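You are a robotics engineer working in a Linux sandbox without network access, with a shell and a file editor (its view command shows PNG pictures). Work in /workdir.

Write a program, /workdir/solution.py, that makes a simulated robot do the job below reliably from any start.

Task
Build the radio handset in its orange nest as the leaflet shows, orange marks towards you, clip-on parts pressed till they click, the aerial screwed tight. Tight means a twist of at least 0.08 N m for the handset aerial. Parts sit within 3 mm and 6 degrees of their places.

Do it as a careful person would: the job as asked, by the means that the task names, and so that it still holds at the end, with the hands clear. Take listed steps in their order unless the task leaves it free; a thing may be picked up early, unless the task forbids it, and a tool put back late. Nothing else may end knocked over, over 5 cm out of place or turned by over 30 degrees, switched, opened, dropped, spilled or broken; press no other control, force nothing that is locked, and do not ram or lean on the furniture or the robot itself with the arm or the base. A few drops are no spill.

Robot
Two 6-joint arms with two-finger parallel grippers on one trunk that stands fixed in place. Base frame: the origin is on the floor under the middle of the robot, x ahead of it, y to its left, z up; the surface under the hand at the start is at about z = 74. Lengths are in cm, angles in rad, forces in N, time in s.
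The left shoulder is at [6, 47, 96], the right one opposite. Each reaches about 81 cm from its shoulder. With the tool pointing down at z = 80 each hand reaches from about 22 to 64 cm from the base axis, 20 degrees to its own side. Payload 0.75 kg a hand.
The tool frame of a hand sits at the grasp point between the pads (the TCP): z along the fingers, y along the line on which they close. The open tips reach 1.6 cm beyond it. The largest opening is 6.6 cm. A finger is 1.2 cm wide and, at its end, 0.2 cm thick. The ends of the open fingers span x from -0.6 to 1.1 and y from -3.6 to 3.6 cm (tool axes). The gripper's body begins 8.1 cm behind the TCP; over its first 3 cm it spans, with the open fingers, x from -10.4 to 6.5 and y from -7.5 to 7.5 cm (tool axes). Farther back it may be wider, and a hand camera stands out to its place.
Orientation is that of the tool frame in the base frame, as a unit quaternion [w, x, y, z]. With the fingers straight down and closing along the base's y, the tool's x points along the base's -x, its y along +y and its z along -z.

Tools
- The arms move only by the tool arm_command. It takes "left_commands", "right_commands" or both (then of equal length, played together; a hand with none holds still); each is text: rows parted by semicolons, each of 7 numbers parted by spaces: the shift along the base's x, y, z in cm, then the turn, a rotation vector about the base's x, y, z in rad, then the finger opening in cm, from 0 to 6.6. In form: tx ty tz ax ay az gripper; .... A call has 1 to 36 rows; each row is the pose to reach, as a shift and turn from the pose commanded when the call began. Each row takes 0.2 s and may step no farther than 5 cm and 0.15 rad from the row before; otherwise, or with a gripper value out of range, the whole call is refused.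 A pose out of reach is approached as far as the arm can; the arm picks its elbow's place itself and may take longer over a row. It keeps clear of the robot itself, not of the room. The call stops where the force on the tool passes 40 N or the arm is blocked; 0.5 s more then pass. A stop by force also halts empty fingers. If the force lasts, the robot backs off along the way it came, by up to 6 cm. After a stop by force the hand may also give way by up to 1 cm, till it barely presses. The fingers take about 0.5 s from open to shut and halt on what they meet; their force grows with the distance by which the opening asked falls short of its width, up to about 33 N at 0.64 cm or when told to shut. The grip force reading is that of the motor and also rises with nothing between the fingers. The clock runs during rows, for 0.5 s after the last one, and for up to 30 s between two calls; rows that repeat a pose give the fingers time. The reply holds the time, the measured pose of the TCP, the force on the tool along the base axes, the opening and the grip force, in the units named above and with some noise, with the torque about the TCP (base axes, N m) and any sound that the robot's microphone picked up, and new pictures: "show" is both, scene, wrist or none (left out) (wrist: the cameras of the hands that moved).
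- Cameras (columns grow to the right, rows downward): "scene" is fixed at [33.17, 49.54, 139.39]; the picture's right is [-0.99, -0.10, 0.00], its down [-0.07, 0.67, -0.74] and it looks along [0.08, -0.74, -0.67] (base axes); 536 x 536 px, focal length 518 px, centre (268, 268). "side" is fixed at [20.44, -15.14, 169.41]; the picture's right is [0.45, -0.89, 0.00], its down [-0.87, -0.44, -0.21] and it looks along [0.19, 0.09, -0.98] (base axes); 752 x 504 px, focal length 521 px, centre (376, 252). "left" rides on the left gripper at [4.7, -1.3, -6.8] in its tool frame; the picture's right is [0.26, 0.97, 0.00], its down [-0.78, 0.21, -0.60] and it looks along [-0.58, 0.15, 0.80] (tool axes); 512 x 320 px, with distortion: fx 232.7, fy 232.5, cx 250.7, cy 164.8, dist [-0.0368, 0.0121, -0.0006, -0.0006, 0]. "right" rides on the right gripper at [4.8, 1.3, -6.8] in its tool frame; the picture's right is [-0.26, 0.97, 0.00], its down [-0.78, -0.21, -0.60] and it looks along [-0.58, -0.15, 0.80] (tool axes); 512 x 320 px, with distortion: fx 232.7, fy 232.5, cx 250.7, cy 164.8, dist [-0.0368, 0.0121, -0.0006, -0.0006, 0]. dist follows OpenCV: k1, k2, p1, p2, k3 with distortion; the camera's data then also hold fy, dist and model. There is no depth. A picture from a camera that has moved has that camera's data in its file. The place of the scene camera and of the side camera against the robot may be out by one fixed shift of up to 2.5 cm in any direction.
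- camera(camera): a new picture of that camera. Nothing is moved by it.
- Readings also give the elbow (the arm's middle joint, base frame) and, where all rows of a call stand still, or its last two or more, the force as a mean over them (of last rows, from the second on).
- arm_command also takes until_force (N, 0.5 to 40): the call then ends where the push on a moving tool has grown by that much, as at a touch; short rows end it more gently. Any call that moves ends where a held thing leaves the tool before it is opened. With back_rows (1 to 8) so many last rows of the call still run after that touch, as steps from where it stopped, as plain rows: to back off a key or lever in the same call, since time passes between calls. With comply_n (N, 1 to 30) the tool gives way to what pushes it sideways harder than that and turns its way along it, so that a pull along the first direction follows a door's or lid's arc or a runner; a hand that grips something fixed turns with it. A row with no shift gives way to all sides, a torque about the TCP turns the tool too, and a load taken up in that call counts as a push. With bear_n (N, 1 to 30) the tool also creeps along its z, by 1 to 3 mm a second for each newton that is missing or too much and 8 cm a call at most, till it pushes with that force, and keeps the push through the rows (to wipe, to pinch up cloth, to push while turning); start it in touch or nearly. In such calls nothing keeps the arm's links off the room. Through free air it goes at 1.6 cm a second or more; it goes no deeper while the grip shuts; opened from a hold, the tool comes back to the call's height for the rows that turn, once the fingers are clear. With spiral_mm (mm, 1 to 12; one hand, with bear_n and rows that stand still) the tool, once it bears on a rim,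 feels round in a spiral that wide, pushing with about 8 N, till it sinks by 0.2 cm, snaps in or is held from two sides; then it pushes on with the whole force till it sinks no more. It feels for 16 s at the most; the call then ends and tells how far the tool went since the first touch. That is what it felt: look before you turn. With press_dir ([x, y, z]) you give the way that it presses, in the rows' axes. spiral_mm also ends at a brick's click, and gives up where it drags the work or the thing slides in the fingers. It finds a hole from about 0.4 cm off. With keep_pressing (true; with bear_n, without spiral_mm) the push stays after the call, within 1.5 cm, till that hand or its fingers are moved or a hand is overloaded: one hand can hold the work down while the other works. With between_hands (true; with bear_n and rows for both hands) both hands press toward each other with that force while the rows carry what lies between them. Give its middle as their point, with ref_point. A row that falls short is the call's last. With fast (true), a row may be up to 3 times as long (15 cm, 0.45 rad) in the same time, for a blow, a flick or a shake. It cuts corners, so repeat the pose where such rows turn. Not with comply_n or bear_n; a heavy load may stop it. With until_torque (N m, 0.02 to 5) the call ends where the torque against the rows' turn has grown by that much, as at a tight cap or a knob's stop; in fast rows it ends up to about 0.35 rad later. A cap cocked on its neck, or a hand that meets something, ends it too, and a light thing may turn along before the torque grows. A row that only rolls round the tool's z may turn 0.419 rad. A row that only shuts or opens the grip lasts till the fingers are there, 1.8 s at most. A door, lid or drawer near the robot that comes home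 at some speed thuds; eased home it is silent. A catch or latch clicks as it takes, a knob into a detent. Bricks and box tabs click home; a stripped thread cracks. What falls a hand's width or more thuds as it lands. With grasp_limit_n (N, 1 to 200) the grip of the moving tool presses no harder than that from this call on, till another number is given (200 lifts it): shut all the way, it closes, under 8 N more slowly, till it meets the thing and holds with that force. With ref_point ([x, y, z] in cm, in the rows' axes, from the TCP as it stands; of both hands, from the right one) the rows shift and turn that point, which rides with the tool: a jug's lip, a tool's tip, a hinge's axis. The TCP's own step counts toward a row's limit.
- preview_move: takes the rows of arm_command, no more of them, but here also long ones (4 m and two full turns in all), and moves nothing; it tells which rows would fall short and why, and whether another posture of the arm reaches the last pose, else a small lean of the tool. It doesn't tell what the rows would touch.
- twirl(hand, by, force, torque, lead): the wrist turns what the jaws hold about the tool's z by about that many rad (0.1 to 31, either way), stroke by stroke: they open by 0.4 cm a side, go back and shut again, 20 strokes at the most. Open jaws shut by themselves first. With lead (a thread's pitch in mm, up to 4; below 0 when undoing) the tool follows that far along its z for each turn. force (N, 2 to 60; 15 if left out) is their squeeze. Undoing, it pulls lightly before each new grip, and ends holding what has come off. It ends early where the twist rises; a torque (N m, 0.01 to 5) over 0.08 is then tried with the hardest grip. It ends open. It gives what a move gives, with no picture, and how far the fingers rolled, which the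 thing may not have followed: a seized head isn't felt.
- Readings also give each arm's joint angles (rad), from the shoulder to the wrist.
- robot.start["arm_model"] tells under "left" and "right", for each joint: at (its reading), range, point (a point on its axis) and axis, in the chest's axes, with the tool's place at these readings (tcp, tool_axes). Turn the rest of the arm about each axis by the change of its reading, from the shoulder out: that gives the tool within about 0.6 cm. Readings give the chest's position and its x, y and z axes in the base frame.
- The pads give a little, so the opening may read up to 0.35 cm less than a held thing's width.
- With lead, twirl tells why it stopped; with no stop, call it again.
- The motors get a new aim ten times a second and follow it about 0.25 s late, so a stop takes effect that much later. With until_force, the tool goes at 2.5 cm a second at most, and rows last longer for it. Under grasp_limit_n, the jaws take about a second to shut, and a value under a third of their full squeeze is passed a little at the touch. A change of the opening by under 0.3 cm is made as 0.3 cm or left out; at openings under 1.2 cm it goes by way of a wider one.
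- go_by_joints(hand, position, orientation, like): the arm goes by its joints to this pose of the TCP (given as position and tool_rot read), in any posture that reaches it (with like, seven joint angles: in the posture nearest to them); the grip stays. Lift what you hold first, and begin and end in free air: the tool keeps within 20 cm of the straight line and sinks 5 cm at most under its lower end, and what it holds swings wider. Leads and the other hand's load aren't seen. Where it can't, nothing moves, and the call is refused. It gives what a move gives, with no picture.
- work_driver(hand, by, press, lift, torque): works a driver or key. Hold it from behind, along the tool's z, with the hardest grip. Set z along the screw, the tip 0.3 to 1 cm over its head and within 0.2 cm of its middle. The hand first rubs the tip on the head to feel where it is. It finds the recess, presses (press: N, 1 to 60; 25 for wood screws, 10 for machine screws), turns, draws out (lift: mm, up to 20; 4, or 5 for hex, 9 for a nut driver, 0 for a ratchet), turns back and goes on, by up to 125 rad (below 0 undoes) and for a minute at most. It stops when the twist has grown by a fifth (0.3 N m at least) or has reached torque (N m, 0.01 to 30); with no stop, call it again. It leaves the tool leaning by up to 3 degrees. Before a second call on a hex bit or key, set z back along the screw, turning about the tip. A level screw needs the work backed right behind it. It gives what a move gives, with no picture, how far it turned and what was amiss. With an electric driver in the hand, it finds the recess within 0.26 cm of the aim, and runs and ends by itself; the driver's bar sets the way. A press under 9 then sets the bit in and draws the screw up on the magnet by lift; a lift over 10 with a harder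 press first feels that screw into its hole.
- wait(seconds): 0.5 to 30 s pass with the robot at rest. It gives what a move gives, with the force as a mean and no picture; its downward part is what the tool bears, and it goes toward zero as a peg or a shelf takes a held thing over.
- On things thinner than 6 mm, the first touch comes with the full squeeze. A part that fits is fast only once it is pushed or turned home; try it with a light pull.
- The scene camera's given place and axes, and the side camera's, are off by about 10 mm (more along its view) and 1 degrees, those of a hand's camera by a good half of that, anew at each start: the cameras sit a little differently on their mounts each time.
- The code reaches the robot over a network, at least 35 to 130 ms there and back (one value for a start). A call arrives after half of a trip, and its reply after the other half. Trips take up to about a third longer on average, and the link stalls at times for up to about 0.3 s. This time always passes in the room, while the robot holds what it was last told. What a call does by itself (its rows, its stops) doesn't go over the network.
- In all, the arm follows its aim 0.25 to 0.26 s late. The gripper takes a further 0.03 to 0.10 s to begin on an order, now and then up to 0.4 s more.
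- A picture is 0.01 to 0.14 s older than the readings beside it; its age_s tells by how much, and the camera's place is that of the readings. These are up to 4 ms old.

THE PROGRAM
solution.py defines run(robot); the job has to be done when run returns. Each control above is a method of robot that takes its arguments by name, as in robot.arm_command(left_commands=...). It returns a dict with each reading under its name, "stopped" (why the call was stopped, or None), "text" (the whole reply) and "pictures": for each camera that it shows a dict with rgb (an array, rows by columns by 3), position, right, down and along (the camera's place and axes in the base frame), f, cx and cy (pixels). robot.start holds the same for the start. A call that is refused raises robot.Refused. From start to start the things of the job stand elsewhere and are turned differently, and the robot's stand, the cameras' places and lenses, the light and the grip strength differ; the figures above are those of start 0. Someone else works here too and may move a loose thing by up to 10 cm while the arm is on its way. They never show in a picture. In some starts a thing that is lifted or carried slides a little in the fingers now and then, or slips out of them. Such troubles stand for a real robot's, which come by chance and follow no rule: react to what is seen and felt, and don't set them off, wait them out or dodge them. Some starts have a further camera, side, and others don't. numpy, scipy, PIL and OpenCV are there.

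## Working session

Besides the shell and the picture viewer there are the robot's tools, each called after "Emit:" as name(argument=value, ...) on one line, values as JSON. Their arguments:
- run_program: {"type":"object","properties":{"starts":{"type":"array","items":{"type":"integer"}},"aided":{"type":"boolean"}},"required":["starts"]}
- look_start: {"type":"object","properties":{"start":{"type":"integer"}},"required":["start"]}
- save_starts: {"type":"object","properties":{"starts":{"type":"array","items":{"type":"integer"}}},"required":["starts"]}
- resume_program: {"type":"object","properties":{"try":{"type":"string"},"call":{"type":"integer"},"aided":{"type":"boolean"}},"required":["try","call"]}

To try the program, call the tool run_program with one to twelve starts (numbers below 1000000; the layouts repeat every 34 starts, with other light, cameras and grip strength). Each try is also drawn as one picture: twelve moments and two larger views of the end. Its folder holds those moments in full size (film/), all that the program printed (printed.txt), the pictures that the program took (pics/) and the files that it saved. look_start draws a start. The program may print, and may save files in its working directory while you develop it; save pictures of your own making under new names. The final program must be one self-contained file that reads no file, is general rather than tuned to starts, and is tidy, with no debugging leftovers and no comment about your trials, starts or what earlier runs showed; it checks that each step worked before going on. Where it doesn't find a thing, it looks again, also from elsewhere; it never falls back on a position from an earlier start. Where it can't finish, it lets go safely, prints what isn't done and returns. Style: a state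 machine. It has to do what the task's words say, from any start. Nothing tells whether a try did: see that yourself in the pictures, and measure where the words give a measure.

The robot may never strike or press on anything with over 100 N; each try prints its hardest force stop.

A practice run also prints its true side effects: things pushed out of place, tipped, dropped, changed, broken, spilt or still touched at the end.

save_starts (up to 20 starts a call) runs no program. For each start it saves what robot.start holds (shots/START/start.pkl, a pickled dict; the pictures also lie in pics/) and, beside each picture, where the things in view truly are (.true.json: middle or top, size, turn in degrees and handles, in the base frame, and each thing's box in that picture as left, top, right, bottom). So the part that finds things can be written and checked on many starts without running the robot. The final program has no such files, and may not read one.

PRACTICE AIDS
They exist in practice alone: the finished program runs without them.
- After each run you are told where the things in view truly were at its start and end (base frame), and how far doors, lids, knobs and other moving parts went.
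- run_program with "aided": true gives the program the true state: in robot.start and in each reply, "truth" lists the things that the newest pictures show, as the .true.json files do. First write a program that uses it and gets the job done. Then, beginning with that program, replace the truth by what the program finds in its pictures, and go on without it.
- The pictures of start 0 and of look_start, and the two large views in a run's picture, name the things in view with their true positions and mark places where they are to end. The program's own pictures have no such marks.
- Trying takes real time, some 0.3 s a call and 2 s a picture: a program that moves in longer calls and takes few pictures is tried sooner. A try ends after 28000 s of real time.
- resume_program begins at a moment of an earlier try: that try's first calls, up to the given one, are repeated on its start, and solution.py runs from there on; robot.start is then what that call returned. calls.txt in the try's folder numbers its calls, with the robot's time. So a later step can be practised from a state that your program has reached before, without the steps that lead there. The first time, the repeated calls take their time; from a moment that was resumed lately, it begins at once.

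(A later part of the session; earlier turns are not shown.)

```bash
cd /workdir; cat src/45_belief.py src/50_plan.py src/55_motion.py
```

```text
# ---------------------------------------------------------------- what is known, and how well


class Calibration:
    """What an arm's readings miss: joint offsets, flex under its weight, play that changes as it moves, the gripper's seat."""

    PLAY = np.array([1.5, 1.5, 1.5, 2.5, 2.5, 3.0]) * 1e-3
    SPREADS = np.r_[[0.03] * 6, [1.0] * 6, PLAY, [0.006] * 3, [0.1] * 3]

    def __init__(self, linkage, mount):
        self.linkage, self.mount = linkage, mount
        self.values = np.zeros(24)
        self.seen_from = None

    def correct(self, step):
        self.values = self.values + step

    def error(self, joints):
        offsets, flex, play, _ = self.values.reshape(4, 6)
        return offsets + flex * self.linkage.sag(joints) + play

    def tool(self, joints):
        return nudge(self.linkage.tool(joints + self.error(joints)), self.values[18:])

    def joints_for(self, tools, near=None):
        """The readings at which the tool truly takes one pose, or roughly many poses like those near these readings."""
        joints = self.linkage.solve(tools @ inverse(nudge(np.eye(4), self.values[18:])))
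        return joints - self.error(joints - self.error(joints) if near is None else near)

    def sensitivity(self, joints, pose):
        """How a thing that rides with the tool is nudged by each of the values."""
        by_joints = np.kron(np.eye(2), pose[:3, :3].T) @ self.linkage.jacobian(joints + self.error(joints), pose[:3, 3])
        return np.c_[by_joints, by_joints * self.linkage.sag(joints), by_joints, carried(inverse(self.tool(joints)) @ pose)]


class Belief:
    """A Kalman filter over the arms' calibrations and the poses of the nest and the parts."""

    FLOOR = np.diag(np.square([0.002] * 3 + [0.015] * 3))

    def __init__(self):
        self.cov, self.slots = np.zeros((0, 0)), {}

    def reset(self, member, cov):
        """From now on the member is known this well, and apart from all else."""
        if member not in self.slots:
            self.slots[member] = slice(len(self.cov), len(self.cov) + len(cov))
            self.cov = np.pad(self.cov, (0, len(cov)))
        slot = self.slots[member]
        self.cov[slot], self.cov[:, slot] = 0, 0
        self.cov[slot, slot] = cov

    def loosen(self, member, cov):
        self.cov[self.slots[member], self.slots[member]] += cov

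    def drift(self, calibration, joints):
        """Forgets as much of an arm's play as its way from the last picture to these readings calls for."""
        if calibration.seen_from is not None:
            way = np.abs(joints - calibration.seen_from)
            kept = np.exp(-way.max() / 0.5 - 0.1 * np.tanh(way / 0.003))
            index = self.slots[calibration].start + np.arange(12, 18)
            calibration.values[12:18] *= kept
            self.cov[index] *= kept[:, None]
            self.cov[:, index] *= kept
            self.cov[index, index] += (1 - kept ** 2) * calibration.PLAY ** 2
        calibration.seen_from = joints

    def sensitivity(self, view, body):
        """How the body's pose against the camera is nudged by each unknown."""
        out = np.zeros((6, len(self.cov)))
        out[:, self.slots[body]] = np.eye(6)
        if body.carrier is not view.hand:
            out[:, self.slots[view.hand.calibration]] = -view.hand.calibration.sensitivity(view.joints, body.pose)
            if body.carrier:
                out[:, self.slots[body.carrier]] = carried(body.local)
        return out

    def spread(self, view, body):
        """The covariance of the body's pose against the camera."""
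        sensitivity = self.sensitivity(view, body)
        return sensitivity @ self.cov @ sensitivity.T + self.FLOOR

    def absorb(self, view, body, match):
        """Takes in a match that was made with the present spread as its prior."""
        sensitivity, firm = self.sensitivity(view, body), np.linalg.inv(self.spread(view, body))
        gain = self.cov @ sensitivity.T @ firm
        before = view.sees(body)
        wanted = sensitivity @ gain @ gap(before, match.pose)
        self.correct(gain @ gap(before, match.pose))
        self.correct(gain @ (wanted - gap(before, view.sees(body))))
        self.cov -= gain @ (np.linalg.inv(firm) - np.linalg.inv(firm + match.information)) @ gain.T
        self.cov = (self.cov + self.cov.T) / 2

    def correct(self, step):
        for member, slot in self.slots.items():
            member.correct(step[slot])
# ---------------------------------------------------------------- planning grasps

PLAY, SEAT_PLAY, STANDOFF = 0.5, 0.3, 3.8
SKEWS = np.radians([0, -12, 12, -25, 25])
# For fingertips, fingers and body: the margin kept sideways, and the least and an ample height over things.
CLEARANCES = ((0.06, 0.1, 0.3), (0.35, 0.3, 1.0), (0.9, 0.6, 4.0))


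def lattice(xs, ys, zs, spacing):
    return np.array(list(product(*(np.linspace(a, b, int(np.ceil((b - a) / spacing)) + 1) for a, b in (xs, ys, zs)))))


def finger_points(rows, count, width, opening):
    """Points on the space that both fingers sweep between two widths."""
    steps = np.linspace(0, 1, count)[:, None]
    return np.array([(x, side * y, z) for z, x0, x1, y0, y1 in rows[0] + steps * (rows[1] - rows[0])
                     for x in (x0, (x0 + x1) / 2, x1) for y in (width / 2 + y0, opening / 2 + y1) for side in (-1, 1)])


def gripper_points(width, opening):
    """The gripper's surface, in three groups from the fingertips to the body."""
    around = np.linspace(0, 2 * np.pi, 12, endpoint=False)
    wrist = [(4 * np.cos(a), 4 * np.sin(a), z) for a in around for z in (-13, -16, -19, -22)]
    return (finger_points(FINGER[:2], 7, width, opening),
            np.vstack([finger_points(rows, 4, width, opening) for rows in (FINGER[1:3], FINGER[2:], KNUCKLE)]),
            np.vstack([lattice((-10.4, 6.5), (-7.5, 7.5), (-8.1, -8.1), 1.9), lattice((3.0, 6.4), (-3.4, 3.4), (-7.0, -5.6), 1.7), wrist]))


@dataclass
class Grasp:
    """The tool's pose in a part's axes, the width between the pads, and what speaks against it."""
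    pose: np.ndarray
    width: float
    cost: float


def grasps_of(part):
    """Ways to hold a part; those that its symmetry makes of them are left out."""
    found = []
    for hold in part.holds:
        spans = np.array(hold.spans)
        width = np.ptp(spans[hold.axis])
        spans[hold.axis] = spans[hold.axis].mean()
        face = lattice(*spans, 0.1)
        area = np.prod(np.delete(np.ptp(spans, axis=1), hold.axis)) / len(face)
        gripper = np.vstack(gripper_points(width + 0.1, width + 2 * PLAY))
        for side, angle, point, depth in product((1, -1) if part.symmetry == 1 else (1,), np.radians(np.arange(0, 360, 7.5)),
                                                 hold.points, (-0.2, 0.0, 0.2, 0.45, 0.8)):
            across = side * np.eye(3)[hold.axis]
            forward = turn(angle * across) @ np.eye(3)[hold.axis - 1]
            rotation = np.c_[np.cross(across, forward), across, forward]
            pose = frame(rotation, point - rotation @ [PAD_X, 0, TIP - depth])
            x, _, z = apply(inverse(pose), face).T
            covered = area * ((z < TIP) & (z > 0) & (np.abs(x - PAD_X) < 0.5 + 0.25 * (TIP - z))).sum()
            if covered > 0.22:
                found.append(Grasp(pose, width, hold.cost + 0.5 / covered + 0.12 * (point[0] - part.shape.centre[0]) ** 2))
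        mine = [grasp for grasp in found if grasp.width == width]
        poses = np.array([grasp.pose for grasp in mine])
        touching = part.shape.holds(placed(poses, gripper), grow=0.02).any(axis=1)
        found = [grasp for grasp in found if grasp.width != width] + [g for g, bad in zip(mine, touching) if not bad]
    return found


def placed(poses, points):
    """The points at each of the poses."""
    return points @ np.swapaxes(poses[:, :3, :3], 1, 2) + poses[:, None, :3, 3]


class Relief:
    """How high things stand over the table; behind x = back the leaflet is taken to rise."""

    CELL, CORNER, CELLS = 0.125, np.array([12.0, -58.0]), np.array([608, 928])

    def __init__(self, level, back, things):
        self.level = level
        self.xs, self.ys = (self.CORNER[k] + self.CELL * np.arange(self.CELLS[k]) for k in (0, 1))
        self.heights = (level + 1.3 * np.maximum(self.xs[:, None] - back, 0) + 0 * self.ys).astype(np.float32)
        for shape, pose in things:
            for corners in shape.corners:
                corners = apply(pose, corners)
                cells = self.cells(corners)
                low, high = cells.min(axis=0), cells.max(axis=0) + 1
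                window = self.heights[low[0]:high[0], low[1]:high[1]]
                outline = cv2.convexHull((cells - low)[:, ::-1].astype(np.int32))
                np.maximum(window, cv2.fillConvexPoly(np.zeros_like(window), outline, float(corners[:, 2].max())), out=window)
        self.grown = {}

    def cells(self, points):
        return np.clip(((points[..., :2] - self.CORNER) / self.CELL).astype(int), 0, self.CELLS - 1)

    def headroom(self, poses, points, margin):
        """For each pose, the least height of the points over all that lies within the margin of them."""
        if margin not in self.grown:
            size = 2 * int(np.ceil(margin / self.CELL)) + 1
            self.grown[margin] = cv2.dilate(self.heights, cv2.getStructuringElement(cv2.MORPH_ELLIPSE, (size, size)))
        points = placed(poses, points)
        cells = self.cells(points)
        return (points[..., 2] - self.grown[margin][cells[..., 0], cells[..., 1]]).min(axis=1)

    @cached_property
    def space(self):
        """How far each place is from the nearest thing."""
        return self.CELL * cv2.distanceTransform((self.heights < self.level + 0.1).astype(np.uint8), cv2.DIST_L2, 5)


def strain(joints):
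    """What speaks against postures; without bound where they cannot be taken."""
    room = np.minimum(joints - LOWEST, HIGHEST - joints)
    cost = (np.maximum(0, 1 - room / [0.2, 0.2, 0.25, 0.3, 0.25, 0.25]) ** 2) @ [1, 1, 4, 2, 3, 1] + 0.15 * joints[..., 3] ** 2
    return np.where((room > 0).all(axis=-1), cost, np.inf)


def turns_of(part, count=None):
    return np.array([frame(turn(angle * Z)) for angle in np.linspace(0, 2 * np.pi, count or part.symmetry, endpoint=False)])


@dataclass
class Rating:
    """For a part at a pose, and for each hand and grasp: the cost of holding it so, the tool's pose and its opening."""
    pose: np.ndarray
    costs: np.ndarray
    tools: np.ndarray
    openings: np.ndarray


@dataclass
class Move:
    """One hand takes a part up with the tool at reach (the part's axes), and to the target with the tool at drop."""
    side: str
    grasp: Grasp
    reach: np.ndarray
    opening: float
    target: np.ndarray
    drop: np.ndarray
    cost: float


class Planner:
    """Finds the cheapest chain of grasps that takes a part to its seat, by way of free places on the table if need be."""

    REGRASP, HOMES = 7.0, ((33, 0), (35, 15), (35, -15))

    def __init__(self, part, grasps, hands):
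        self.part, self.grasps, self.hands = part, grasps, hands
        self.poses = np.array([grasp.pose for grasp in grasps])
        self.widths = np.array([grasp.width for grasp in grasps])
        self.costs = np.array([grasp.cost for grasp in grasps])

    def rate(self, pose, relief, seat=False, skews=(0.0,), slack=1.0):
        """With skews, the fingers may also meet the part askew and turn it as they close."""
        turns = turns_of(self.part)
        tools = (pose @ turns)[:, None] @ self.poses
        pads = tools[..., :3, :3] @ [PAD_X, 0, TIP - 0.5] + tools[..., :3, 3]
        tools = np.concatenate([frame(turn(skew * Z)) @ tools for skew in skews])
        tools[..., :3, 3] = np.tile(pads, (len(skews), 1, 1)) - tools[..., :3, :3] @ [PAD_X, 0, TIP - 0.5]
        skew = np.abs(np.repeat(skews, len(turns)))[:, None] + 0 * self.widths
        spans = self.widths / np.cos(skew) + 1.6 * np.tan(skew)
        possible = (np.abs(tools[..., 2, 1]) < 0.15) & (tools[..., 2, 2] < -0.5) & (spans < WIDEST - 0.6)
        openings = np.minimum(spans + 2 * (SEAT_PLAY if seat else PLAY), WIDEST)
        these = tools[possible]
        tilt = np.arcsin(these[:, 2, 0])
        joints = np.array([hand.calibration.joints_for(these, hand.arm.joints) for hand in self.hands.values()])
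        cost = strain(joints) + (6 if seat else 2) * np.maximum(0, 1.15 - joints[..., 2]) ** 2
        cost += np.where(tilt < 0, 4.0 if seat else 2.5, 2.0) * tilt ** 2 + 12 * skew[possible]
        sizes = np.c_[np.broadcast_to(self.widths, possible.shape)[possible], openings[possible]]
        for size in np.unique(sizes, axis=0):
            for points, (margin, least, ample) in zip(gripper_points(*size), CLEARANCES):
                left = (sizes == size).all(axis=1) & np.isfinite(cost).any(axis=0)
                room = relief.headroom(these[left], points, margin * slack)
                if ample > 1 and not seat:
                    room = np.minimum(room, relief.headroom(these[left] @ shift(z=-STANDOFF), points, margin * slack))
                cost[:, left] += np.where(room > least * slack, 3 * np.maximum(0, 1 - room / ample) ** 2, np.inf)
        costs = np.full((len(cost), *possible.shape), np.inf)
        costs[:, possible] = cost
        best = costs.argmin(axis=1), np.arange(len(self.grasps))
        return Rating(pose, costs.min(axis=1), tools[best], openings[best])

    def stops(self, relief):
        """Poses in which the part could be laid down."""
        part, poses = self.part, []
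        radius = np.linalg.norm(part.shape.hull - part.shape.centre, axis=1).max()
        for x, y in self.HOMES:
            cost = (np.hypot(relief.xs[:, None] - x, relief.ys - y) + 4 * np.maximum(0, radius + 3 - relief.space)
                    + 10 * np.maximum(0, 29 + radius / 2 - relief.xs[:, None]))
            row, column = np.unravel_index(cost.argmin(), cost.shape)
            place = np.array([relief.xs[row], relief.ys[column], relief.level])
            for rest in part.rests[:2]:
                for rotation in turns_of(part, 24)[:24 // part.symmetry if abs(rest[2, 2]) > 0.9 else 24, :3, :3]:
                    pose = part.resting(rotation @ rest, place)
                    if relief.space[tuple(relief.cells(apply(pose, part.shape.table[::8, :3])).T)].min() > 1.0:
                        poses.append(pose)
        return poses

    def link(self, source, target):
        costs = source.costs + target.costs + self.costs
        hand, index = best = np.unravel_index(costs.argmin(), costs.shape)
        return Move(list(self.hands)[hand], self.grasps[index], inverse(source.pose) @ source.tools[best], source.openings[best],
                    target.pose, target.tools[best], costs[best])

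    def chain(self, source, seat, relief):
        """The moves, or none where there is no way."""
        first, last = self.rate(source, relief), self.rate(seat, relief, seat=True)
        chains = [[self.link(first, last)]]
        if chains[0][0].cost < self.REGRASP + 4:
            return chains[0]
        first = self.rate(source, relief, skews=SKEWS)
        if not np.isfinite(first.costs.min() + last.costs.min()):
            return []
        stops = [self.rate(pose, relief) for pose in self.stops(relief)]
        heads, tails = [self.link(first, stop) for stop in stops], [self.link(stop, last) for stop in stops]
        chains += zip(heads, tails)
        if min(map(self.price, chains)) > 2 * self.REGRASP + 8:
            cheapest = [np.argsort([move.cost for move in moves])[:60] for moves in (heads, tails)]
            chains += [(heads[a], self.link(stops[a], stops[b]), tails[b]) for a, b in product(*cheapest)]
        best = min(chains, key=self.price)
        return list(best) if np.isfinite(self.price(best)) else []

    def price(self, chain):
        return sum(move.cost for move in chain) + self.REGRASP * (len(chain) - 1) if chain else np.inf
# ---------------------------------------------------------------- moving a hand


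class HandView(View):
    """A picture from a hand's camera."""

    def __init__(self, picture, hand):
        super().__init__(picture)
        self.hand, self.joints, self.width = hand, hand.arm.joints, hand.arm.width
        block_fingers(self, hand.calibration.mount, self.width)

    @property
    def pose(self):
        return self.hand.calibration.tool(self.joints) @ self.hand.calibration.mount

    def sees(self, body):
        """The body's pose in the camera's axes, as far as it is known."""
        return inverse(self.pose) @ body.pose


def line(start, goal, count):
    step = np.r_[rotvec(goal[:3, :3] @ start[:3, :3].T), (goal - start)[:3, 3]]
    return [frame(turn(k * step[:3]) @ start[:3, :3], start[:3, 3] + k * step[3:]) for k in np.linspace(0, 1, count)]


def raised(pose, height):
    return shift(z=height) @ pose


class Hand:
    """An arm with its gripper and camera, moved in true poses."""

    FAST, SLOW, TURN = 4.2, 0.5, 0.135

    def __init__(self, robot, side, belief):
        self.robot, self.side, self.belief = robot, side, belief
        self.arm = Arm(robot, side)
        view = View(robot.start['pictures'][side])
        mount, _ = find_mount(view, inverse(self.arm.linkage.tool(self.arm.joints)) @ view.told, self.arm.width)
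        self.calibration = Calibration(self.arm.linkage, mount)
        belief.reset(self.calibration, np.diag(Calibration.SPREADS ** 2))
        self.load = None
        self.parking = frame(turn(-0.6 * SIDES[side] * Z) @ DOWN, (30, 43 * SIDES[side], 101))

    @property
    def pose(self):
        return self.calibration.tool(self.arm.joints)

    def joints_for(self, tool):
        return np.clip(self.calibration.joints_for(tool), LOWEST - 0.05, HIGHEST + 0.05)

    def joints_along(self, tools):
        path = np.unwrap([self.calibration.joints_for(tool) for tool in tools], axis=0)
        return np.clip(path, LOWEST - 0.05, HIGHEST + 0.05)

    def run(self, path, stride, opening=None, look=False):
        """Goes along a dense path of joint angles, easing in and out, at most stride a row."""
        tools = [self.arm.linkage.tool(joints) for joints in path]
        steps = np.array([gap(a, b) for a, b in zip(tools, tools[1:])]).reshape(-1, 2, 3)
        lengths = np.maximum((np.linalg.norm(steps, axis=2) / [self.TURN, stride]).max(axis=1),
                             np.abs(np.diff(path, axis=0)).max(axis=1) / 0.16)
        marks = np.r_[0, np.cumsum(lengths)]
        speeds, ramp = np.ones(1), 1.5 + stride / 2
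        while speeds.sum() < marks[-1] or speeds.max() * ramp > len(speeds) + 1:
            counts = np.arange(1, len(speeds) + 2)
            speeds = np.minimum(1, np.minimum(counts, counts[::-1]) / ramp)
        places = np.cumsum(speeds) * marks[-1] / speeds.sum()
        rows = np.array([np.interp(places, marks, angles) for angles in np.transpose(path)]).T
        if not look:
            return self.arm.follow(rows, opening)
        self.arm.follow([*rows, rows[-1]], opening, show='wrist')
        return self.view(self.arm.reply)

    def view(self, reply):
        self.belief.drift(self.calibration, self.arm.joints)
        return HandView(reply['pictures'][self.side], self)

    def swing(self, joints, look=False):
        """Goes straight by the joints; for free air only."""
        self.arm.bias /= 2
        return self.run(np.linspace(self.arm.joints, joints, 20), self.FAST, look=look)

    def glide(self, goal, stride=2.0, opening=None, look=False):
        """Goes in a straight line."""
        return self.run(self.joints_along(line(self.pose, goal, 8)), stride, opening, look)

    def points(self, opening=None):
        """Points on the gripper and its load, in the tool's axes."""
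        groups = list(gripper_points(*sorted([self.arm.width, opening or self.arm.width])))
        return np.vstack(groups + ([apply(self.load.local, self.load.shape.table[::5, :3])] if self.load else []))

    def travel(self, goal, relief, opening=None, look=False):
        """Goes up, over all things and down to the goal."""
        start, points = self.pose, self.points(opening)
        for rise in (0, 1.5, 3, 5, 7, 9, 12, 15, 19):
            top = max(start[2, 3], goal[2, 3]) + rise
            up, down = (self.joints_along(line(pose, raised(pose, top - pose[2, 3]), 6)) for pose in (start, goal))
            over = np.linspace(up[-1], down[-1], 30)
            if relief.headroom(np.array([self.calibration.tool(joints) for joints in over]), points, 1.5).min() > 1.5:
                break
        self.arm.bias /= 2
        return self.run(np.vstack([up, over, down[::-1]]), self.FAST, opening, look)

    def miss(self, goal, point=(PAD_X, 0, TIP)):
        """How far a point of the tool is from where the goal wants it."""
        return apply(self.pose, point) - apply(goal, point)

    def learn(self, goal):
        """Makes up, from now on, for some of what the arm has missed a goal in free air by."""
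        self.arm.bias = self.arm.bias + 0.4 * (self.arm.joints - self.joints_for(goal))

    def settle(self, goal, tolerance, point=(PAD_X, 0, TIP), tries=5):
        for _ in range(tries):
            miss = self.miss(goal, point)
            if np.linalg.norm(miss * [1, 1, 0.5]) < tolerance:
                break
            self.arm.follow([self.joints_for(goal)])
            self.learn(goal)

    def land(self, goal, height):
        """Comes straight down on the goal from this height over it."""
        above = raised(goal, height)
        lift = raised(self.pose, above[2, 3] - self.pose[2, 3])
        way = [lift] * 2 if lift[2, 3] > self.pose[2, 3] + 0.3 else []
        way += [above] * 2 + [raised(goal, height * share) for share in (0.6, 0.3, 0.1, 0)]
        self.arm.follow(self.joints_along(way))

    def press(self, goal, point, force):
        """Pushes a point of the tool down, at the height where it is, with about this force."""
        joints = self.joints_for(raised(goal, self.miss(goal, point)[2]))
        aim = self.arm.aim_for(joints, 0) + self.arm.give(joints, -force * Z, apply(self.arm.linkage.tool(joints), point))
        self.arm.send([self.arm.aim + (aim - self.arm.aim) * share for share in (0.5, 1, 1)])

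    def blank(self):
        """A view that only tells what the fingers hide now."""
        return HandView(self.robot.start['pictures'][self.side], self)

    def grip(self, opening):
        self.arm.send([self.arm.aim], opening)

    def look(self):
        return self.view(self.robot.camera(camera=self.side))

    def aimed(self, eye, target, azimuth):
        """The tool pose from which the camera at eye sees the target just beyond the fingertips, with azimuth upwards."""
        along = unit(np.subtract(target, eye))
        right = unit(np.cross(along, [np.cos(azimuth), np.sin(azimuth), 0]))
        return frame(np.c_[right, np.cross(along, right), along] @ turn(-0.2 * X), eye) @ inverse(self.calibration.mount)
```

```bash
cd /workdir; cat src/60_scene.py src/70_work.py; cat dev/harness.py dev/show.py dev/common.py
```

```text
# ---------------------------------------------------------------- finding things and keeping track of them

TABLE = 74.0
ORTHO = 0.25
# What gives a thing away from above: its paint, the height and half width of the spot, and the spot's place on it.
TELLS = {'nest': ('orange', NEST_TOP, 4.4, (0, 0, NEST_TOP)), 'case': ('dark', 0.8, 3.2, (0, 0, 0.8)),
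         'battery': ('orange', 1.2, 1.6, (-0.2, 0, 0.85)), 'board': ('green', 1.2, 2.8, (0, 0, BOARD_TOP)),
         'button': ('green', 0.7, 0.8, (0, 0, 1.2)), 'crystal': ('edgy', 0.6, 0.8, (0, 0, 0.7)),
         'blue stick': ('blue', 1.5, 1.0, (0, 0, 0.6)), 'yellow stick': ('yellow', 1.5, 1.0, (0, 0, 0.6)),
         'cover': ('dark', COVER_TOP, 1.0, (STICK_X, 0, COVER_TOP)), 'aerial': ('dark', 1.2, 1.0, (0, 0, 1.1)),
         'lens': ('red', 0.7, 0.6, (0, 0, 0.65)), 'blue cap': ('blue', 0.8, 0.9, (0, 0, 0.7)),
         'yellow cap': ('yellow', 0.8, 0.9, (0, 0, 0.7))}


def spreads(pose, axes, turns, shifts, about=(0, 0, 0)):
    return np.linalg.inv(firmness(pose, axes, turns, shifts, about))


def silhouette(view, shape, pose):
    return cv2.convexHull(np.round(view.project(apply(pose, shape.hull))).astype(np.int32))


def pixel_doubt(view, shape, pose, cov):
    """By how many pixels the shape's corners may be out."""
    corners = shape.hull[::1 + len(shape.hull) // 8]
    seen = apply(pose, corners)
    moves = [view.project(apply(nudge(pose, 0.01 * step), corners)) - view.project(seen) for step in np.linalg.cholesky(cov).T]
    return 100 * np.sqrt(np.square(moves).sum(axis=(0, 2)).mean() / 2)


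@dataclass
class Sighting:
    """A pose at which a thing may be (in the nest's axes), and how much speaks for it."""
    local: np.ndarray
    merit: float


class Scene:
    """The nest and the parts, as the hands' cameras have shown them."""

    def __init__(self, belief):
        self.belief = belief
        self.nest, self.parts = Body('nest', nest_shape()), kit()
        self.named = {body.name: body for body in (self.nest, *self.parts)}

    @property
    def level(self):
        return self.nest.pose[2, 3] if self.nest.known else TABLE

    def others(self, view, body):
        return [other for other in self.named.values()
                if other is not body and other.known and other.carrier in (None, self.nest, view.hand)]

    def screens(self, view, body, pose):
        """The things that may hide some of a body at this pose in the camera's axes."""
        x, y, w, h = cv2.boundingRect(silhouette(view, body.shape, pose))
        found = []
        for other in self.others(view, body):
            place = view.sees(other)
            a, b, c, d = cv2.boundingRect(silhouette(view, other.shape, place))
            if apply(place, other.shape.hull)[:, 2].min() > 0.5 and a < x + w and x < a + c and b < y + h and y < b + d:
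                found.append((other.shape, place))
        return found

    def judge(self, view, body, pose, cov, screens):
        """The best match near a pose that is known this well, and its merit (0 to 1)."""
        firm, doubt = np.linalg.inv(cov), pixel_doubt(view, body.shape, pose, cov)
        starts = [pose]
        if doubt > 1.5:
            centre = apply(pose, body.shape.centre)
            along = centre @ pose[:3, :3]
            scale = np.sqrt(along @ cov[3:, 3:] @ along) / (centre @ centre)
            vague = scale * np.ptp(silhouette(view, body.shape, pose), axis=0).max() > 3
            starts += [slide_search(view, body.shape, shift(*(k * scale * centre)) @ pose, 3 * doubt + 2, screens)[1]
                       for k in ((-1.4, 0, 1.4) if vague else (0,))]
        reaches = (10, 7, 5, 3, 2, 1.5, 1.5)[np.searchsorted([-8, -5, -1.5], -doubt):]
        match = max((refine(view, body.shape, start, pose, firm, screens, reaches) for start in starts), key=lambda m: m.count)
        paint = paint_agreement(view, body.shape, match.pose, screens)
        return match, match.share * (0.8 if paint is None else 0.2 + 0.8 * paint)

    def track(self, view, body):
        """Refines what is known of a body and of the camera; gives the match's merit, or None if too little shows."""
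        pose = view.sees(body)
        if apply(pose, body.shape.centre)[2] < 3:
            return None
        screens = self.screens(view, body, pose)
        if len(visible_edges(view, body.shape, pose, screens).index) < 16:
            return None
        match, merit = self.judge(view, body, pose, self.belief.spread(view, body), screens)
        if merit > (0.28 if body.name == 'crystal' else 0.4):
            self.belief.absorb(view, body, match)
        return merit

    def seeds(self, view, body, most=3):
        """Places in a view that have the body's paint and about its size."""
        paint, height, size, _ = TELLS[body.name]
        eye = view.pose[:3, 3]
        span = np.arange(-36, 36, ORTHO)
        grid = np.stack([*np.meshgrid(eye[0] + span, eye[1] + span), np.full((len(span),) * 2, self.level + height)], -1)
        seen = apply(inverse(view.pose), grid)
        pixels = view.project(seen)
        taken = np.zeros_like(view.blocked)
        for other in self.others(view, body):
            if apply(view.sees(other), other.shape.hull)[:, 2].min() > 0.5:
                cv2.fillConvexPoly(taken, silhouette(view, other.shape, view.sees(other)), 1)
        if paint == 'edgy':
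            xx, _, yy = view.slopes[0]
            layer = np.minimum(np.sqrt(xx + yy) / 0.05, 1)[FARTHEST:-FARTHEST, FARTHEST:-FARTHEST] * view.paints[..., 0]
        else:
            layer = view.paints[..., PAINTS.index(paint)]
        free = view.shows(pixels) & (seen[..., 2] > 2) & (view.sample(pixels, cv2.dilate(taken, np.ones((7, 7)))) == 0)
        free = (free & (grid[..., 0] > 15) & (grid[..., 0] < 72) & (np.abs(grid[..., 1]) < 50)).astype(np.float32)
        layer = view.sample(pixels, np.ascontiguousarray(layer)) * free
        inner, outer = (cv2.GaussianBlur(layer, (0, 0), k * size / ORTHO) for k in (0.7, 1.6))
        response = inner - 1.3 * outer
        peaks = (response >= cv2.dilate(response, np.ones((int(2 * size / ORTHO) | 1,) * 2))) & (response > 0.07)
        self.responses = np.sort(response[peaks])[::-1]
        return grid[peaks][np.argsort(-response[peaks])[:most]]

    def lying(self, view, body, pose, place=0.2, yaw=0.1):
        """The covariance, against the camera, of a thing that rests on the table at about this pose."""
        sensitivity = view.hand.calibration.sensitivity(view.joints, view.pose @ pose)
        slot = self.belief.slots[view.hand.calibration]
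        cov = spreads(pose, view.pose[:3, :3].T, (0.02, 0.02, yaw), (place, place, 0.15), body.shape.centre)
        return cov + (0 if self.nest.known else sensitivity @ self.belief.cov[slot, slot] @ sensitivity.T)

    def scan(self, view, body, seed, rests, most=4):
        """The best matches of a body that rests in one of these ways with its tell at about the seed."""
        _, _, size, spot = TELLS[body.name]
        scale = view.focal[0] / np.linalg.norm(seed - view.pose[:3, 3])
        back, tried = inverse(view.pose), []
        screens = self.screens(view, body, back @ body.resting(np.eye(3), seed * [1, 1, 0] + self.level * Z))
        for rest in rests:
            radius = np.linalg.norm(((body.shape.hull - spot) @ rest.T)[:, :2], axis=1).max()
            turns = getattr(body, 'symmetry', 2) if abs(rest[2, 2]) > 0.9 else 1
            count = 1 if turns == ROUND else max(3, int(np.ceil(max(16, 1.3 * radius * scale) / turns)))
            for k in range(count):
                pose = body.resting(turn(2 * np.pi * k / count / turns * Z) @ rest, self.level * Z)
                pose = shift(*(seed - apply(pose, spot))[:2]) @ pose
                score, pose = slide_search(view, body.shape, back @ pose, 0.9 * size * scale + 2, screens)
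                tried.append((score + 0.3 * (paint_agreement(view, body.shape, pose, screens) or 0), pose))
        tried.sort(key=lambda entry: -entry[0])
        self.scores = [t[0] for t in tried[:most]]
        poses = [pose for score, pose in tried[:most] if score > tried[0][0] - 0.15]
        poses += [pose @ spun(np.eye(4), np.pi, body.shape.centre) for pose in poses[:1] if body.name == 'cover']
        return sorted((self.judge(view, body, pose, self.lying(view, body, pose), screens) for pose in poses),
                      key=lambda entry: -entry[1])

    def find_nest(self, view):
        """Takes the nest from a view, if it shows it."""
        found = [entry for seed in self.seeds(view, self.nest, 2) for entry in self.scan(view, self.nest, seed, (UPRIGHT,))]
        match, merit = max(found, key=lambda entry: entry[1] * entry[0].count, default=(None, 0))
        if merit < 0.55 or match.count < 110:
            return False
        pose = view.pose @ match.pose
        yaw = wrapped(2 * heading(pose) + np.pi) / 2 - np.pi / 2
        self.nest.local = frame(turn(yaw * Z), [*pose[:2, 3], TABLE])
        self.belief.reset(self.nest, np.diag(np.square([1e-4, 1e-4, 0.15, 3, 3, 0.5])))
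        pose = match.pose @ frame(turn(np.pi * round(wrapped(yaw - heading(pose)) / np.pi) * Z))
        prior = view.sees(self.nest)
        firm = np.linalg.inv(self.belief.spread(view, self.nest))
        self.belief.absorb(view, self.nest, refine(view, self.nest.shape, pose, prior, firm))
        return True

    def take_in(self, view):
        """Tracks all that is near in a view, the largest first; gives the merits."""
        near = [(np.ptp(body.shape.hull, axis=0).max() / np.linalg.norm(body.middle - view.pose[:3, 3]), body)
                for body in self.others(view, None)]
        near.sort(key=lambda entry: -entry[0])
        return {body: self.track(view, body) for size, body in near if size > 0.065}

    def put(self, part, carrier, pose, cov):
        part.carrier, part.local = carrier, inverse(carrier.pose) @ pose
        self.belief.reset(part, cov)

    def lay(self, part, pose, place=0.3, yaw=0.08):
        """The part rests on the table at about this pose."""
        up = pose[2, :3]
        rotation = aligning(pose[:3, :3] @ (np.sign(up) * (np.abs(up) == np.abs(up).max())), Z) @ pose[:3, :3]
        pose = part.resting(rotation, apply(pose, part.shape.centre) * [1, 1, 0] + self.level * Z)
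        self.put(part, self.nest, pose, spreads(pose, np.eye(3), (0.005, 0.005, yaw), (place, place, 0.05), part.shape.centre))

    def seat_of(self, part):
        """Where the part belongs, by where its host is."""
        host = self.named[part.host]
        if host is self.nest or not host.fitted:
            return self.nest.pose @ part.seat
        turns = host.local @ turns_of(host)
        level = turns[np.argmax(turns[:, 0, 0])]
        return self.nest.pose @ shift(*(level[:3, 3] - host.seat[:3, 3])) @ spun(part.seat, heading(level), host.seat[:3, 3])

    def relief(self, without=None, fitted=()):
        """All things but one and those in a hand, with some taken to be at their seats already."""
        things = [(body.shape, self.seat_of(body) if body in fitted else body.pose) for body in self.named.values()
                  if body is not without and body.known and body.carrier in (None, self.nest)]
        back = max([self.nest.middle[0] + 17] + [body.middle[0] + 4 for body in self.named.values() if body.known])
        return Relief(self.level, back, things)
# ---------------------------------------------------------------- taking parts up and fitting them


def note(*words):
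    print(*words)


class Seeker:
    """Where to set a part down next, given where it has been blocked and how the arm tends to miss."""

    SPAN = np.linspace(-0.3, 0.3, 41)
    PLACES = np.stack(np.meshgrid(SPAN, SPAN), -1)

    def __init__(self):
        far = (self.PLACES ** 2).sum(axis=-1)
        self.chances = np.exp(-far / (2 * 0.04 ** 2)) + 0.04 * np.exp(-far / (2 * 0.12 ** 2))
        self.drift, self.wanted = np.zeros(2), np.zeros(2)

    def aim(self):
        self.wanted = self.PLACES.reshape(-1, 2)[cv2.GaussianBlur(self.chances, (0, 0), 3).argmax()]
        return self.wanted - self.drift

    def landed(self, place):
        self.drift += 0.5 * np.clip(place - self.wanted, -0.2, 0.2)

    def blocked(self, place):
        self.chances *= 1 - 0.85 * np.exp(-(np.linalg.norm(self.PLACES - place, axis=-1) / 0.06) ** 4)


class Worker:
    """What the hands can do with a part."""

    def __init__(self, robot):
        self.belief = Belief()
        self.scene = Scene(self.belief)
        self.hands = {side: Hand(robot, side, self.belief) for side in SIDES}
        self.parked = set()
        self.grasps = {}

    def use(self, side):
        """One hand, with the other out of its way."""
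        for other in set(SIDES) - {side} - self.parked:
            hand = self.hands[other]
            if self.scene.nest.known:
                hand.travel(hand.parking, self.scene.relief())
            else:
                hand.swing(hand.joints_for(hand.parking))
        self.parked = set(SIDES) - {side}
        return self.hands[side]

    def planner(self, part):
        if part not in self.grasps:
            self.grasps[part] = grasps_of(part)
        return Planner(part, self.grasps[part], self.hands)

    def see(self, view, part):
        """Takes a view in; the part has to be where it is thought to be."""
        merits = self.scene.take_in(view)
        note('   see', ' '.join(f'{body.name}:{merit:.2f}' for body, merit in merits.items() if merit is not None))
        return merits.get(part)

    def pick(self, part, move):
        hand = self.use(move.side)
        view = hand.travel(part.pose @ move.reach @ shift(z=-STANDOFF), self.scene.relief(), move.opening, look=True)
        before = part.pose
        merit = self.see(view, part)
        note('   moved', gap(before, part.pose).round(2))
        if (merit or 0) < (0.28 if part.name == 'crystal' else 0.4):
            raise Setback(f'the {part.name} is not where it was')
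        goal = part.pose @ move.reach
        hand.glide(goal @ shift(z=-0.7), 1.2)
        hand.learn(goal @ shift(z=-0.7))
        hand.glide(goal, hand.SLOW)
        note('   miss', hand.miss(goal).round(2))
        hand.settle(goal, 0.15, tries=2)
        hand.grip(0.0)
        note('   width', hand.arm.width, 'of', move.grasp.width, 'miss', hand.miss(goal).round(2))
        if not -0.45 < hand.arm.width - move.grasp.width < 0.2:
            raise Setback(f'the fingers did not close on the {part.name}')
        pose = nudge(hand.pose, gap(hand.pose, goal) * [0, 1, 0, 1, 0, 1]) @ inverse(move.grasp.pose)
        cov = spreads(pose, hand.pose[:3, :3], (0.015, 0.03, 0.015), (0.15, 0.03, 0.12), apply(move.grasp.pose, [PAD_X, 0, 1]))
        self.scene.put(part, hand, pose, cov)
        hand.load = part

    def tool_for(self, hand, target, like):
        """The tool pose, nearest to like, at which the load lies at the target."""
        part = hand.load
        tools = target @ turns_of(part, 360 if part.symmetry == ROUND else None) @ inverse(part.local)
        return tools[np.einsum('nij,ij->n', tools[:, :3, :3], like[:3, :3]).argmax()]

    def let_go(self, hand, play):
        hand.arm.lean = np.zeros(6)
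        hand.arm.send([hand.arm.aim_for(hand.arm.joints, 0)])
        hand.grip(min(WIDEST, hand.arm.width + 0.2 + 2 * play))
        hand.load = None

    def put_down(self, hand, move):
        part = hand.load
        view = hand.travel(raised(self.tool_for(hand, move.target, move.drop), 1.5), self.scene.relief(), look=True)
        before = part.local
        self.see(view, part)
        note('   in hand', gap(inverse(before), inverse(part.local)).round(2))
        goal = self.tool_for(hand, move.target, move.drop)
        hand.glide(raised(goal, -0.15), hand.SLOW)
        note('   miss', hand.miss(goal).round(2))
        pose = part.pose
        self.let_go(hand, PLAY)
        self.scene.lay(part, pose)
        self.see(hand.glide(hand.pose @ shift(z=-STANDOFF), look=True), part)

    def vantage(self, hand, view, goal):
        """A pose near the goal from which the camera sees the load's host past the load."""
        host = self.scene.named[hand.load.host]
        relief, points = self.scene.relief(), hand.points()
        best = None
        for x, y in ((0, 0), (0, 4), (0, -4), (0, 6), (0, -6), (3, 0), (-3, 0)):
            across = unit(goal[:3, 1] * [1, 1, 0])
            pose = shift(*(y * across + x * np.cross(Z, across))) @ goal
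            pose = raised(pose, max(0, 1.2 - relief.headroom(pose[None], points, 1.0)[0]))
            if not np.isfinite(strain(hand.calibration.joints_for(pose))):
                continue
            back = inverse(pose @ hand.calibration.mount)
            screens = [(body.shape, back @ (pose @ body.local if body is hand.load else body.pose))
                       for body in self.scene.others(view, host) if body is hand.load or getattr(body, 'fitted', False)]
            count = len(visible_edges(view, host.shape, back @ host.pose, screens).index)
            worth = min(count, 200) - 8 * np.linalg.norm((pose - goal)[:3, 3])
            if best is None or worth > best[0]:
                best = worth, pose
        return best[1] if best else goal

    def fit(self, hand, move):
        part = hand.load
        relief = self.scene.relief()
        seated = lambda: self.tool_for(hand, self.scene.seat_of(part), move.drop)
        foot = lambda: part.local[:3, 3]
        spot = self.vantage(hand, hand.blank(), raised(seated(), part.entry + 1.0))
        note('   vantage', (spot - seated())[:3, 3].round(1))
        before = part.local
        self.see(hand.travel(spot, relief, look=True), part)
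        note('   in hand', gap(inverse(before), inverse(part.local)).round(2))
        above = raised(seated(), part.entry + 0.85)
        top = raised(above, max(0, hand.pose[2, 3] - above[2, 3]))
        hand.run(hand.joints_along(line(hand.pose, top, 5) + line(top, above, 5)), 1.2)
        hand.arm.sounds.clear()
        seeker = Seeker()
        for attempt in range(10):
            goal = seated()
            hand.land(shift(*seeker.aim()) @ raised(goal, part.entry - 0.15), 1.0)
            first = hand.miss(goal, foot())
            seeker.landed(first[:2])
            hand.press(hand.pose, foot(), 11)
            miss = hand.miss(goal, foot())
            note('   peck', seeker.wanted.round(2), first.round(2), miss.round(2), hand.arm.force, hand.arm.sounds)
            if miss[2] < part.entry - 0.15 or hand.arm.sounds:
                break
            seeker.blocked(miss[:2])
            if attempt % 2:
                before = part.local
                self.belief.loosen(part, spreads(part.pose, hand.pose[:3, :3], (0.005, 0.03, 0.005), (0.03, 0.01, 0.03)))
                self.see(hand.look(), part)
                note('   in hand', gap(inverse(before), inverse(part.local)).round(2), hand.miss(seated(), foot()).round(2))
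        for force in (16, 21, 26, 31):
            if hand.arm.sounds:
                break
            hand.press(goal, foot(), force)
            note('   press', force, hand.miss(goal, foot()).round(2), hand.arm.force, hand.arm.sounds)
        hand.arm.sounds.clear()
        self.see(hand.look(), part)
        pose = part.pose
        self.let_go(hand, SEAT_PLAY)
        self.scene.put(part, self.scene.nest, pose, spreads(pose, np.eye(3), 0.03, 0.1))
        self.see(hand.glide(raised(hand.pose, 3.0), look=True), part)
        part.fitted = True
        note('   seated off', gap(self.tool_like(part), part.pose).round(2))

    def tool_like(self, part):
        seats = self.scene.seat_of(part) @ turns_of(part, 360 if part.symmetry == ROUND else None)
        return seats[np.einsum('nij,ij->n', seats[:, :3, :3], part.pose[:3, :3]).argmax()]
import sys,os; sys.path.insert(0,'/workdir/dev')
from common import *
import lib,traceback,viz
LOG=[]
def _note(*w):
    with open('notes.txt','a') as f: print(*w,file=f)
lib.note=note=_note
class Counter:
    def __init__(s,robot,n=0): s._r=robot;s.n=n;s.start=robot.start;s.Refused=robot.Refused;s.truth={};s.t=0;s.grab(robot.start)
    def grab(s,r):
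        s.t=r.get('t',s.t)
        for t in r.get('truth') or []:
            if t['name'] in NAMES: s.truth[NAMES[t['name']]]=t
    def __getattr__(s,k):
        f=getattr(s._r,k)
        def g(**a):
            r=f(**a);s.n+=1;s.grab(r)
            with open('replies.txt','a') as f_: print('#',s.n,k,{x:y for x,y in a.items() if 'commands' not in x},[x for x in r if not x.startswith(('left','right','chest'))],'\n'+'\n'.join(l for l in r['text'].split('\n') if not l.startswith(('left_','right_','chest','truth'))),file=f_)
            if r.get('stopped'): note('   STOP',r['stopped'])
            return r
        return g
def attach(w,robot):
    for h in w.hands.values(): h.robot=h.arm.robot=robot
def checkpoint(w,robot,tag):
    attach(w,None);g=w.grasps;w.grasps={}
    pickle.dump((w,robot.n,robot.truth),open(f'ck_{tag}.pkl','wb'));attach(w,robot);w.grasps=g;note(f'CHECKPOINT {tag} call {robot.n} t {robot.t}')
_take=Scene.take_in;NV=[0]
def take_in(self,view):
    pri={b.name:view.sees(b) for b in self.others(view,None)}
    m=_take(self,view);NV[0]+=1
    pic=view.hand.arm.reply.get('pictures',{}).get(view.hand.side)
    pickle.dump(dict(pic=view.picture,side=view.hand.side,mount=view.hand.calibration.mount,width=view.width,cam=view.pose,prior=pri,post={b.name:view.sees(b) for b in self.others(view,None)},merits={b.name:x for b,x in m.items()},held=view.hand.load and view.hand.load.name),open('v%03d.pkl'%NV[0],'wb'))
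    note('   [v%03d]'%NV[0]);return m
Scene.take_in=take_in
_init=HandView.__init__
def init(self,picture,hand): _init(self,picture,hand);self.picture=picture
HandView.__init__=init
def aided_survey(w,robot):
    sc=w.scene;views=[]
    for h in w.hands.values(): h.arm.regain()
    for s in ('left','right'):
        h=w.use(s);k=SIDES[s]
        for e,az in (((-3,5,29),-90),((0,12,26),0),((-16,9,25),180)):
            N=sc.nest.pose[:3,3] if sc.nest.known else np.array([46,0,74.])
            v=h.swing(h.joints_for(h.aimed(N+np.multiply(e,[1,k,1]),N,np.radians(az)*k)),look=True)
            note('nest',sc.track(v,sc.nest) if sc.nest.known else sc.find_nest(v))
    T={NAMES[n]:t for n,t in truth(START).items() if n in NAMES};off=sc.nest.pose[:3,3]-[*NESTS[START][:2],74]
    for p in sc.parts: sc.lay(p,shift(*off)@tpose(T[p.name]),.4,.05)
def inspect(w,part):
    sc=w.scene;c=part.middle;h=w.use('left' if c[1]>0 else 'right');k=SIDES[h.side];best=None
    for az in np.radians(np.arange(0,360,30)):
        T=h.aimed(c+14*unit(Z+.25*unit((h.arm.linkage.shoulder-c)*[1,1,0])),c,az);q=h.calibration.joints_for(T);cost=strain(q)+.2*np.abs(q-h.arm.joints).max()
        if sc.relief().headroom(T[None],h.points(6.6),1.0)[0]>1 and (best is None or cost<best[0]): best=cost,T
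    v=h.travel(best[1],sc.relief(),6.6,look=True);sc.take_in(v)
    seed=apply(part.pose,TELLS[part.name][3]);part.local=None
    r=sc.scan(v,part,seed,part.rests[:1]);note('inspect',[(round(float(e[1]),2),(v.pose@e[0].pose)[:3,2].round(2)) for e in r])
    sc.lay(part,v.pose@r[0][0].pose);sc.track(v,part)
START=int(os.getcwd().split('start')[-1]) if 'runs' in os.getcwd() else 0
def load(robot,ck):
    w,n,tr=pickle.load(open(ck,'rb'));robot=Counter(robot,n);attach(w,robot);robot.start=pickle.load(open(f'/workdir/shots/{START}/start.pkl','rb'));return w,robot
def work(robot,names,resume=None,fitter=None):
    if resume:
        w,n,tr=pickle.load(open(resume,'rb'));robot=Counter(robot,n);attach(w,robot);robot.start=pickle.load(open(f'/workdir/shots/{START}/start.pkl','rb'))
    else:
        robot=Counter(robot);w=Worker(robot);aided_survey(w,robot);checkpoint(w,robot,'survey')
    sc=w.scene
    try:
        for n in names:
            p=sc.named[n];note('====',n,'t',robot.t)
            if abs(p.pose[2,2])<.5: inspect(w,p)
            for k in range(4):
                ch=w.planner(p).chain(p.pose,sc.seat_of(p),sc.relief(without=p))
                tl=lambda T:int(np.degrees(np.arcsin(T[2,0])))
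                note('plan',[(m.side,tl(p.pose@m.reach) if m is ch[0] else '',tl(m.drop),round(float(m.cost),1),apply(m.grasp.pose,[PAD_X,0,TIP]).round(1)) for m in ch])
                w.pick(p,ch[0]);h=w.hands[ch[0].side]
                if len(ch)==1: break
                w.put_down(h,ch[0])
            checkpoint(w,robot,n.replace(' ','')+'_held');pickle.dump(ch[0],open('move_%s.pkl'%n.replace(' ',''),'wb'))
            w.fit(h,ch[0]);t=robot.truth.get(n);note('   truth',t and (t['centre'],t['yaw'],t['tilt']))
            checkpoint(w,robot,n.replace(' ',''))
    except Exception: note(traceback.format_exc())
    return w,robot
from common import *
import viz
from mont import mont
def loadv(run,k):
    d=pickle.load(open(f'/workdir/runs/{run}/v{k:03d}.pkl','rb'));v=View(d['pic']);block_fingers(v,d['mount'],d['width']);return d,v
SH={'nest':nest_shape(),**{p.name:p.shape for p in kit()}}
def draw(d,v,s=2,key='post',crop=None):
    it=[(SH[n],P,[(SH[m],Q) for m,Q in d[key].items() if m!=n and apply(Q,SH[m].hull)[:,2].min()>.5]) for n,P in d[key].items() if d['merits'].get(n) is not None]
    return viz.overlay(v,it,s,crop)
if __name__=='__main__':
    a=sys.argv[1:];raw='raw' in a;zoom='zoom' in a;ks=[int(x) for x in a[1:] if x.isdigit()];ims=[]
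    for k in ks:
        d,v=loadv(a[0],k);s=3 if zoom else 1.5 if len(ks)<=4 else 1
        crop=(150,50,360,230) if zoom else None
        im=viz.overlay(v,[],s,crop) if raw else draw(d,v,s,crop=crop);ims.append(im)
    mont(ims,'/workdir/tmp/a.png',2 if len(ks)<=4 else 3,labels=[str(k) for k in ks])
import sys,time,pickle; sys.path.insert(0,'/workdir/dev')
from lib import *
from truth import truth
np.set_printoptions(precision=3,suppress=True,linewidth=170)
NAMES={'handset case':'case','nine-volt battery':'battery','circuit board':'board','radio crystal':'crystal','green power button':'button','blue stick unit':'blue stick','yellow stick unit':'yellow stick','handset cover':'cover','handset aerial':'aerial','red lamp lens':'lens','blue thumb cap':'blue cap','yellow thumb cap':'yellow cap'}
def tpose(t):
    R=turn([0,0,np.radians(t['yaw'])])
    if t['tilt']>45: R=R@turn([np.pi/2,0,0]) if 'crystal' in t['name'] else R@turn([0,np.pi/2,0])
    c=np.array(t['centre'],float)
    return frame(R,c-R[:,2]*t['size'][2]/2)
NESTS=pickle.load(open('/workdir/dev/nests.pkl','rb'))
```

```bash
cd /workdir; cat runs/023_start33/notes.txt | sed -n '/==== crystal/,/==== button/p' | cut -c1-170; ls runs/023_start33 | head -100 | tr '\n' ' '
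```

```text
==== crystal t 182.9
   [v016]
inspect [(0.55, array([-0.72,  0.69,  0.  ])), (0.5, array([0.71, 0.71, 0.  ])), (0.5, array([ 0.73, -0.69, -0.  ])), (0.49, array([ 0.68, -0.73, -0.  ]))]
plan [('right', 0, 0, 1.2, array([0. , 0. , 0.7])), ('right', '', 45, 7.2, array([ 0. , -0.1,  0.8]))]
   [v017]
   see crystal:0.50
   moved [ 0.    0.    0.   -0.06 -0.   -0.01]
   miss [-0.08  0.02 -0.09]
   width 1.29 of 1.3 miss [-0.06  0.05 -0.15]
   [v018]
   see nest:0.57 case:0.15 board:0.47 crystal:0.45
   in hand [ 0.    0.   -0.   -0.05  0.    0.  ]
   miss [-0.1  -0.12 -0.04]
   [v019]
   see nest:0.50 case:0.53 board:0.76 crystal:0.66
plan [('right', -44, 45, 7.3, array([ 0. , -0.1,  0.8]))]
   [v020]
   see nest:0.33 case:0.30 board:0.46 cover:0.47 battery:0.38 crystal:0.52 yellow cap:0.97
   moved [-0.   -0.    0.    0.01 -0.04  0.03]
   miss [-0.02 -0.04  0.05]
   width 1.26 of 1.3 miss [ 0.02 -0.08  0.  ]
CHECKPOINT crystal_held call 87 t 227.8
   vantage [0.  0.  1.5]
   [v021]
   see nest:0.94 board:0.78 case:0.08 cover:0.93 crystal:0.38
   in hand [ 0.   -0.   -0.    0.05  0.    0.01]
   peck [0. 0.] [0.15 0.06 0.61] [0.2  0.04 0.58] [ 2.1  3.6 10.1] []
   peck [0. 0.] [-0.04  0.07  0.6 ] [-0.04  0.04  0.58] [2.3 6.7 8.9] []
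   [v022]
   see nest:0.94 board:0.80 cover:0.93 crystal:0.70
   in hand [ 0.    0.05 -0.   -0.11 -0.    0.02] [-0.12  0.06  0.62]
   peck [ 0.02 -0.02] [ 0.01 -0.01  0.57] [ 0.02 -0.03  0.55] [ 0.3 -1.3  9.8] []
   peck [0.02 0.02] [ 0.02 -0.01  0.57] [ 0.05 -0.01  0.55] [ 1.5  2.4 10.3] []
   [v023]
   see nest:0.93 board:0.80 cover:0.93 crystal:0.44
   in hand [ 0.   -0.03 -0.    0.08  0.    0.02] [-0.02 -0.    0.56]
   peck [-0.03 -0.02] [ 0.03 -0.02  0.61] [0.04 0.01 0.59] [1.8 4.5 9.8] []
   peck [-0.04 -0.03] [0.   0.02 0.6 ] [-0.    0.    0.59] [2.1 2.7 9.3] []
   [v024]
   see nest:0.93 board:0.80 cover:0.93 crystal:0.66
   in hand [ 0.   -0.04  0.    0.1   0.   -0.02] [ 0.01 -0.01  0.53]
   peck [-0.04 -0.04] [-0.04 -0.04  0.57] [-0.08 -0.05  0.54] [ 1.9 -0.7  8.5] []
   peck [0.02 0.08] [0.02 0.01 0.54] [0.03 0.03 0.52] [ 0.1  1.9 10.7] []
   [v025]
   see nest:0.94 board:0.78 case:0.59 cover:0.93 crystal:0.61
   in hand [-0.    0.01  0.   -0.03  0.   -0.04] [0.05 0.03 0.52]
   peck [ 0.   -0.09] [ 0.04 -0.02  0.53] [ 0.01 -0.04  0.49] [0.9 0.4 9.8] []
   peck [0.   0.09] [-0.08  0.15  0.62] [-0.07  0.18  0.6 ] [3.5 4.1 9.1] []
   [v026]
   see nest:0.93 board:0.79 cover:0.93 crystal:0.68
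   in hand [-0.    0.01  0.   -0.05 -0.    0.02] [-0.08  0.19  0.63]
   press 16 [-0.14  0.1   0.55] [ 1.7  2.4 13.9] []
   press 21 [-0.12  0.07  0.42] [ 3.9  4.9 19.5] []
   press 26 [-0.2   0.06  0.02] [ 3.2  2.6 22.1] []
   press 31 [-0.26  0.06 -0.15] [ 0.  -3.6 30.3] []
   [v027]
   see nest:0.20 board:0.77 cover:0.90 crystal:0.14
   [v028]
   see nest:0.94 case:0.75 board:0.60 cover:0.94 crystal:0.59
   seated off [-0.05  0.04 -0.01  0.1  -0.04 -0.05]
   truth ([42.8, -8.0, 77.8], -87.0, 108)
CHECKPOINT crystal call 123 t 284.1
==== button t 284.1
calls.txt ck_battery.pkl ck_battery_held.pkl ck_bluestick.pkl ck_bluestick_held.pkl ck_board.pkl ck_board_held.pkl ck_button.pkl ck_button_held.pkl ck_case.pkl ck_case_held.pkl ck_cover.pkl ck_cover_held.pkl ck_crystal.pkl ck_crystal_held.pkl ck_survey.pkl ck_yellowstick.pkl ck_yellowstick_held.pkl film film.png move_battery.pkl move_bluestick.pkl move_board.pkl move_button.pkl move_case.pkl move_cover.pkl move_crystal.pkl move_yellowstick.pkl notes.txt pics printed.txt replies.txt solution.py v001.pkl v002.pkl v003.pkl v004.pkl v005.pkl v006.pkl v007.pkl v008.pkl v009.pkl v010.pkl v011.pkl v012.pkl v013.pkl v014.pkl v015.pkl v016.pkl v017.pkl v018.pkl v019.pkl v020.pkl v021.pkl v022.pkl v023.pkl v024.pkl v025.pkl v026.pkl v027.pkl v028.pkl v029.pkl v030.pkl v031.pkl v032.pkl v033.pkl v034.pkl v035.pkl v036.pkl v037.pkl v038.pkl v039.pkl v040.pkl v041.pkl v042.pkl v043.pkl v044.pkl v045.pkl v046.pkl v047.pkl v048.pkl v049.pkl v050.pkl v051.pkl v052.pkl v053.pkl v054.pkl v055.pkl v056.pkl v057.pkl 
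```

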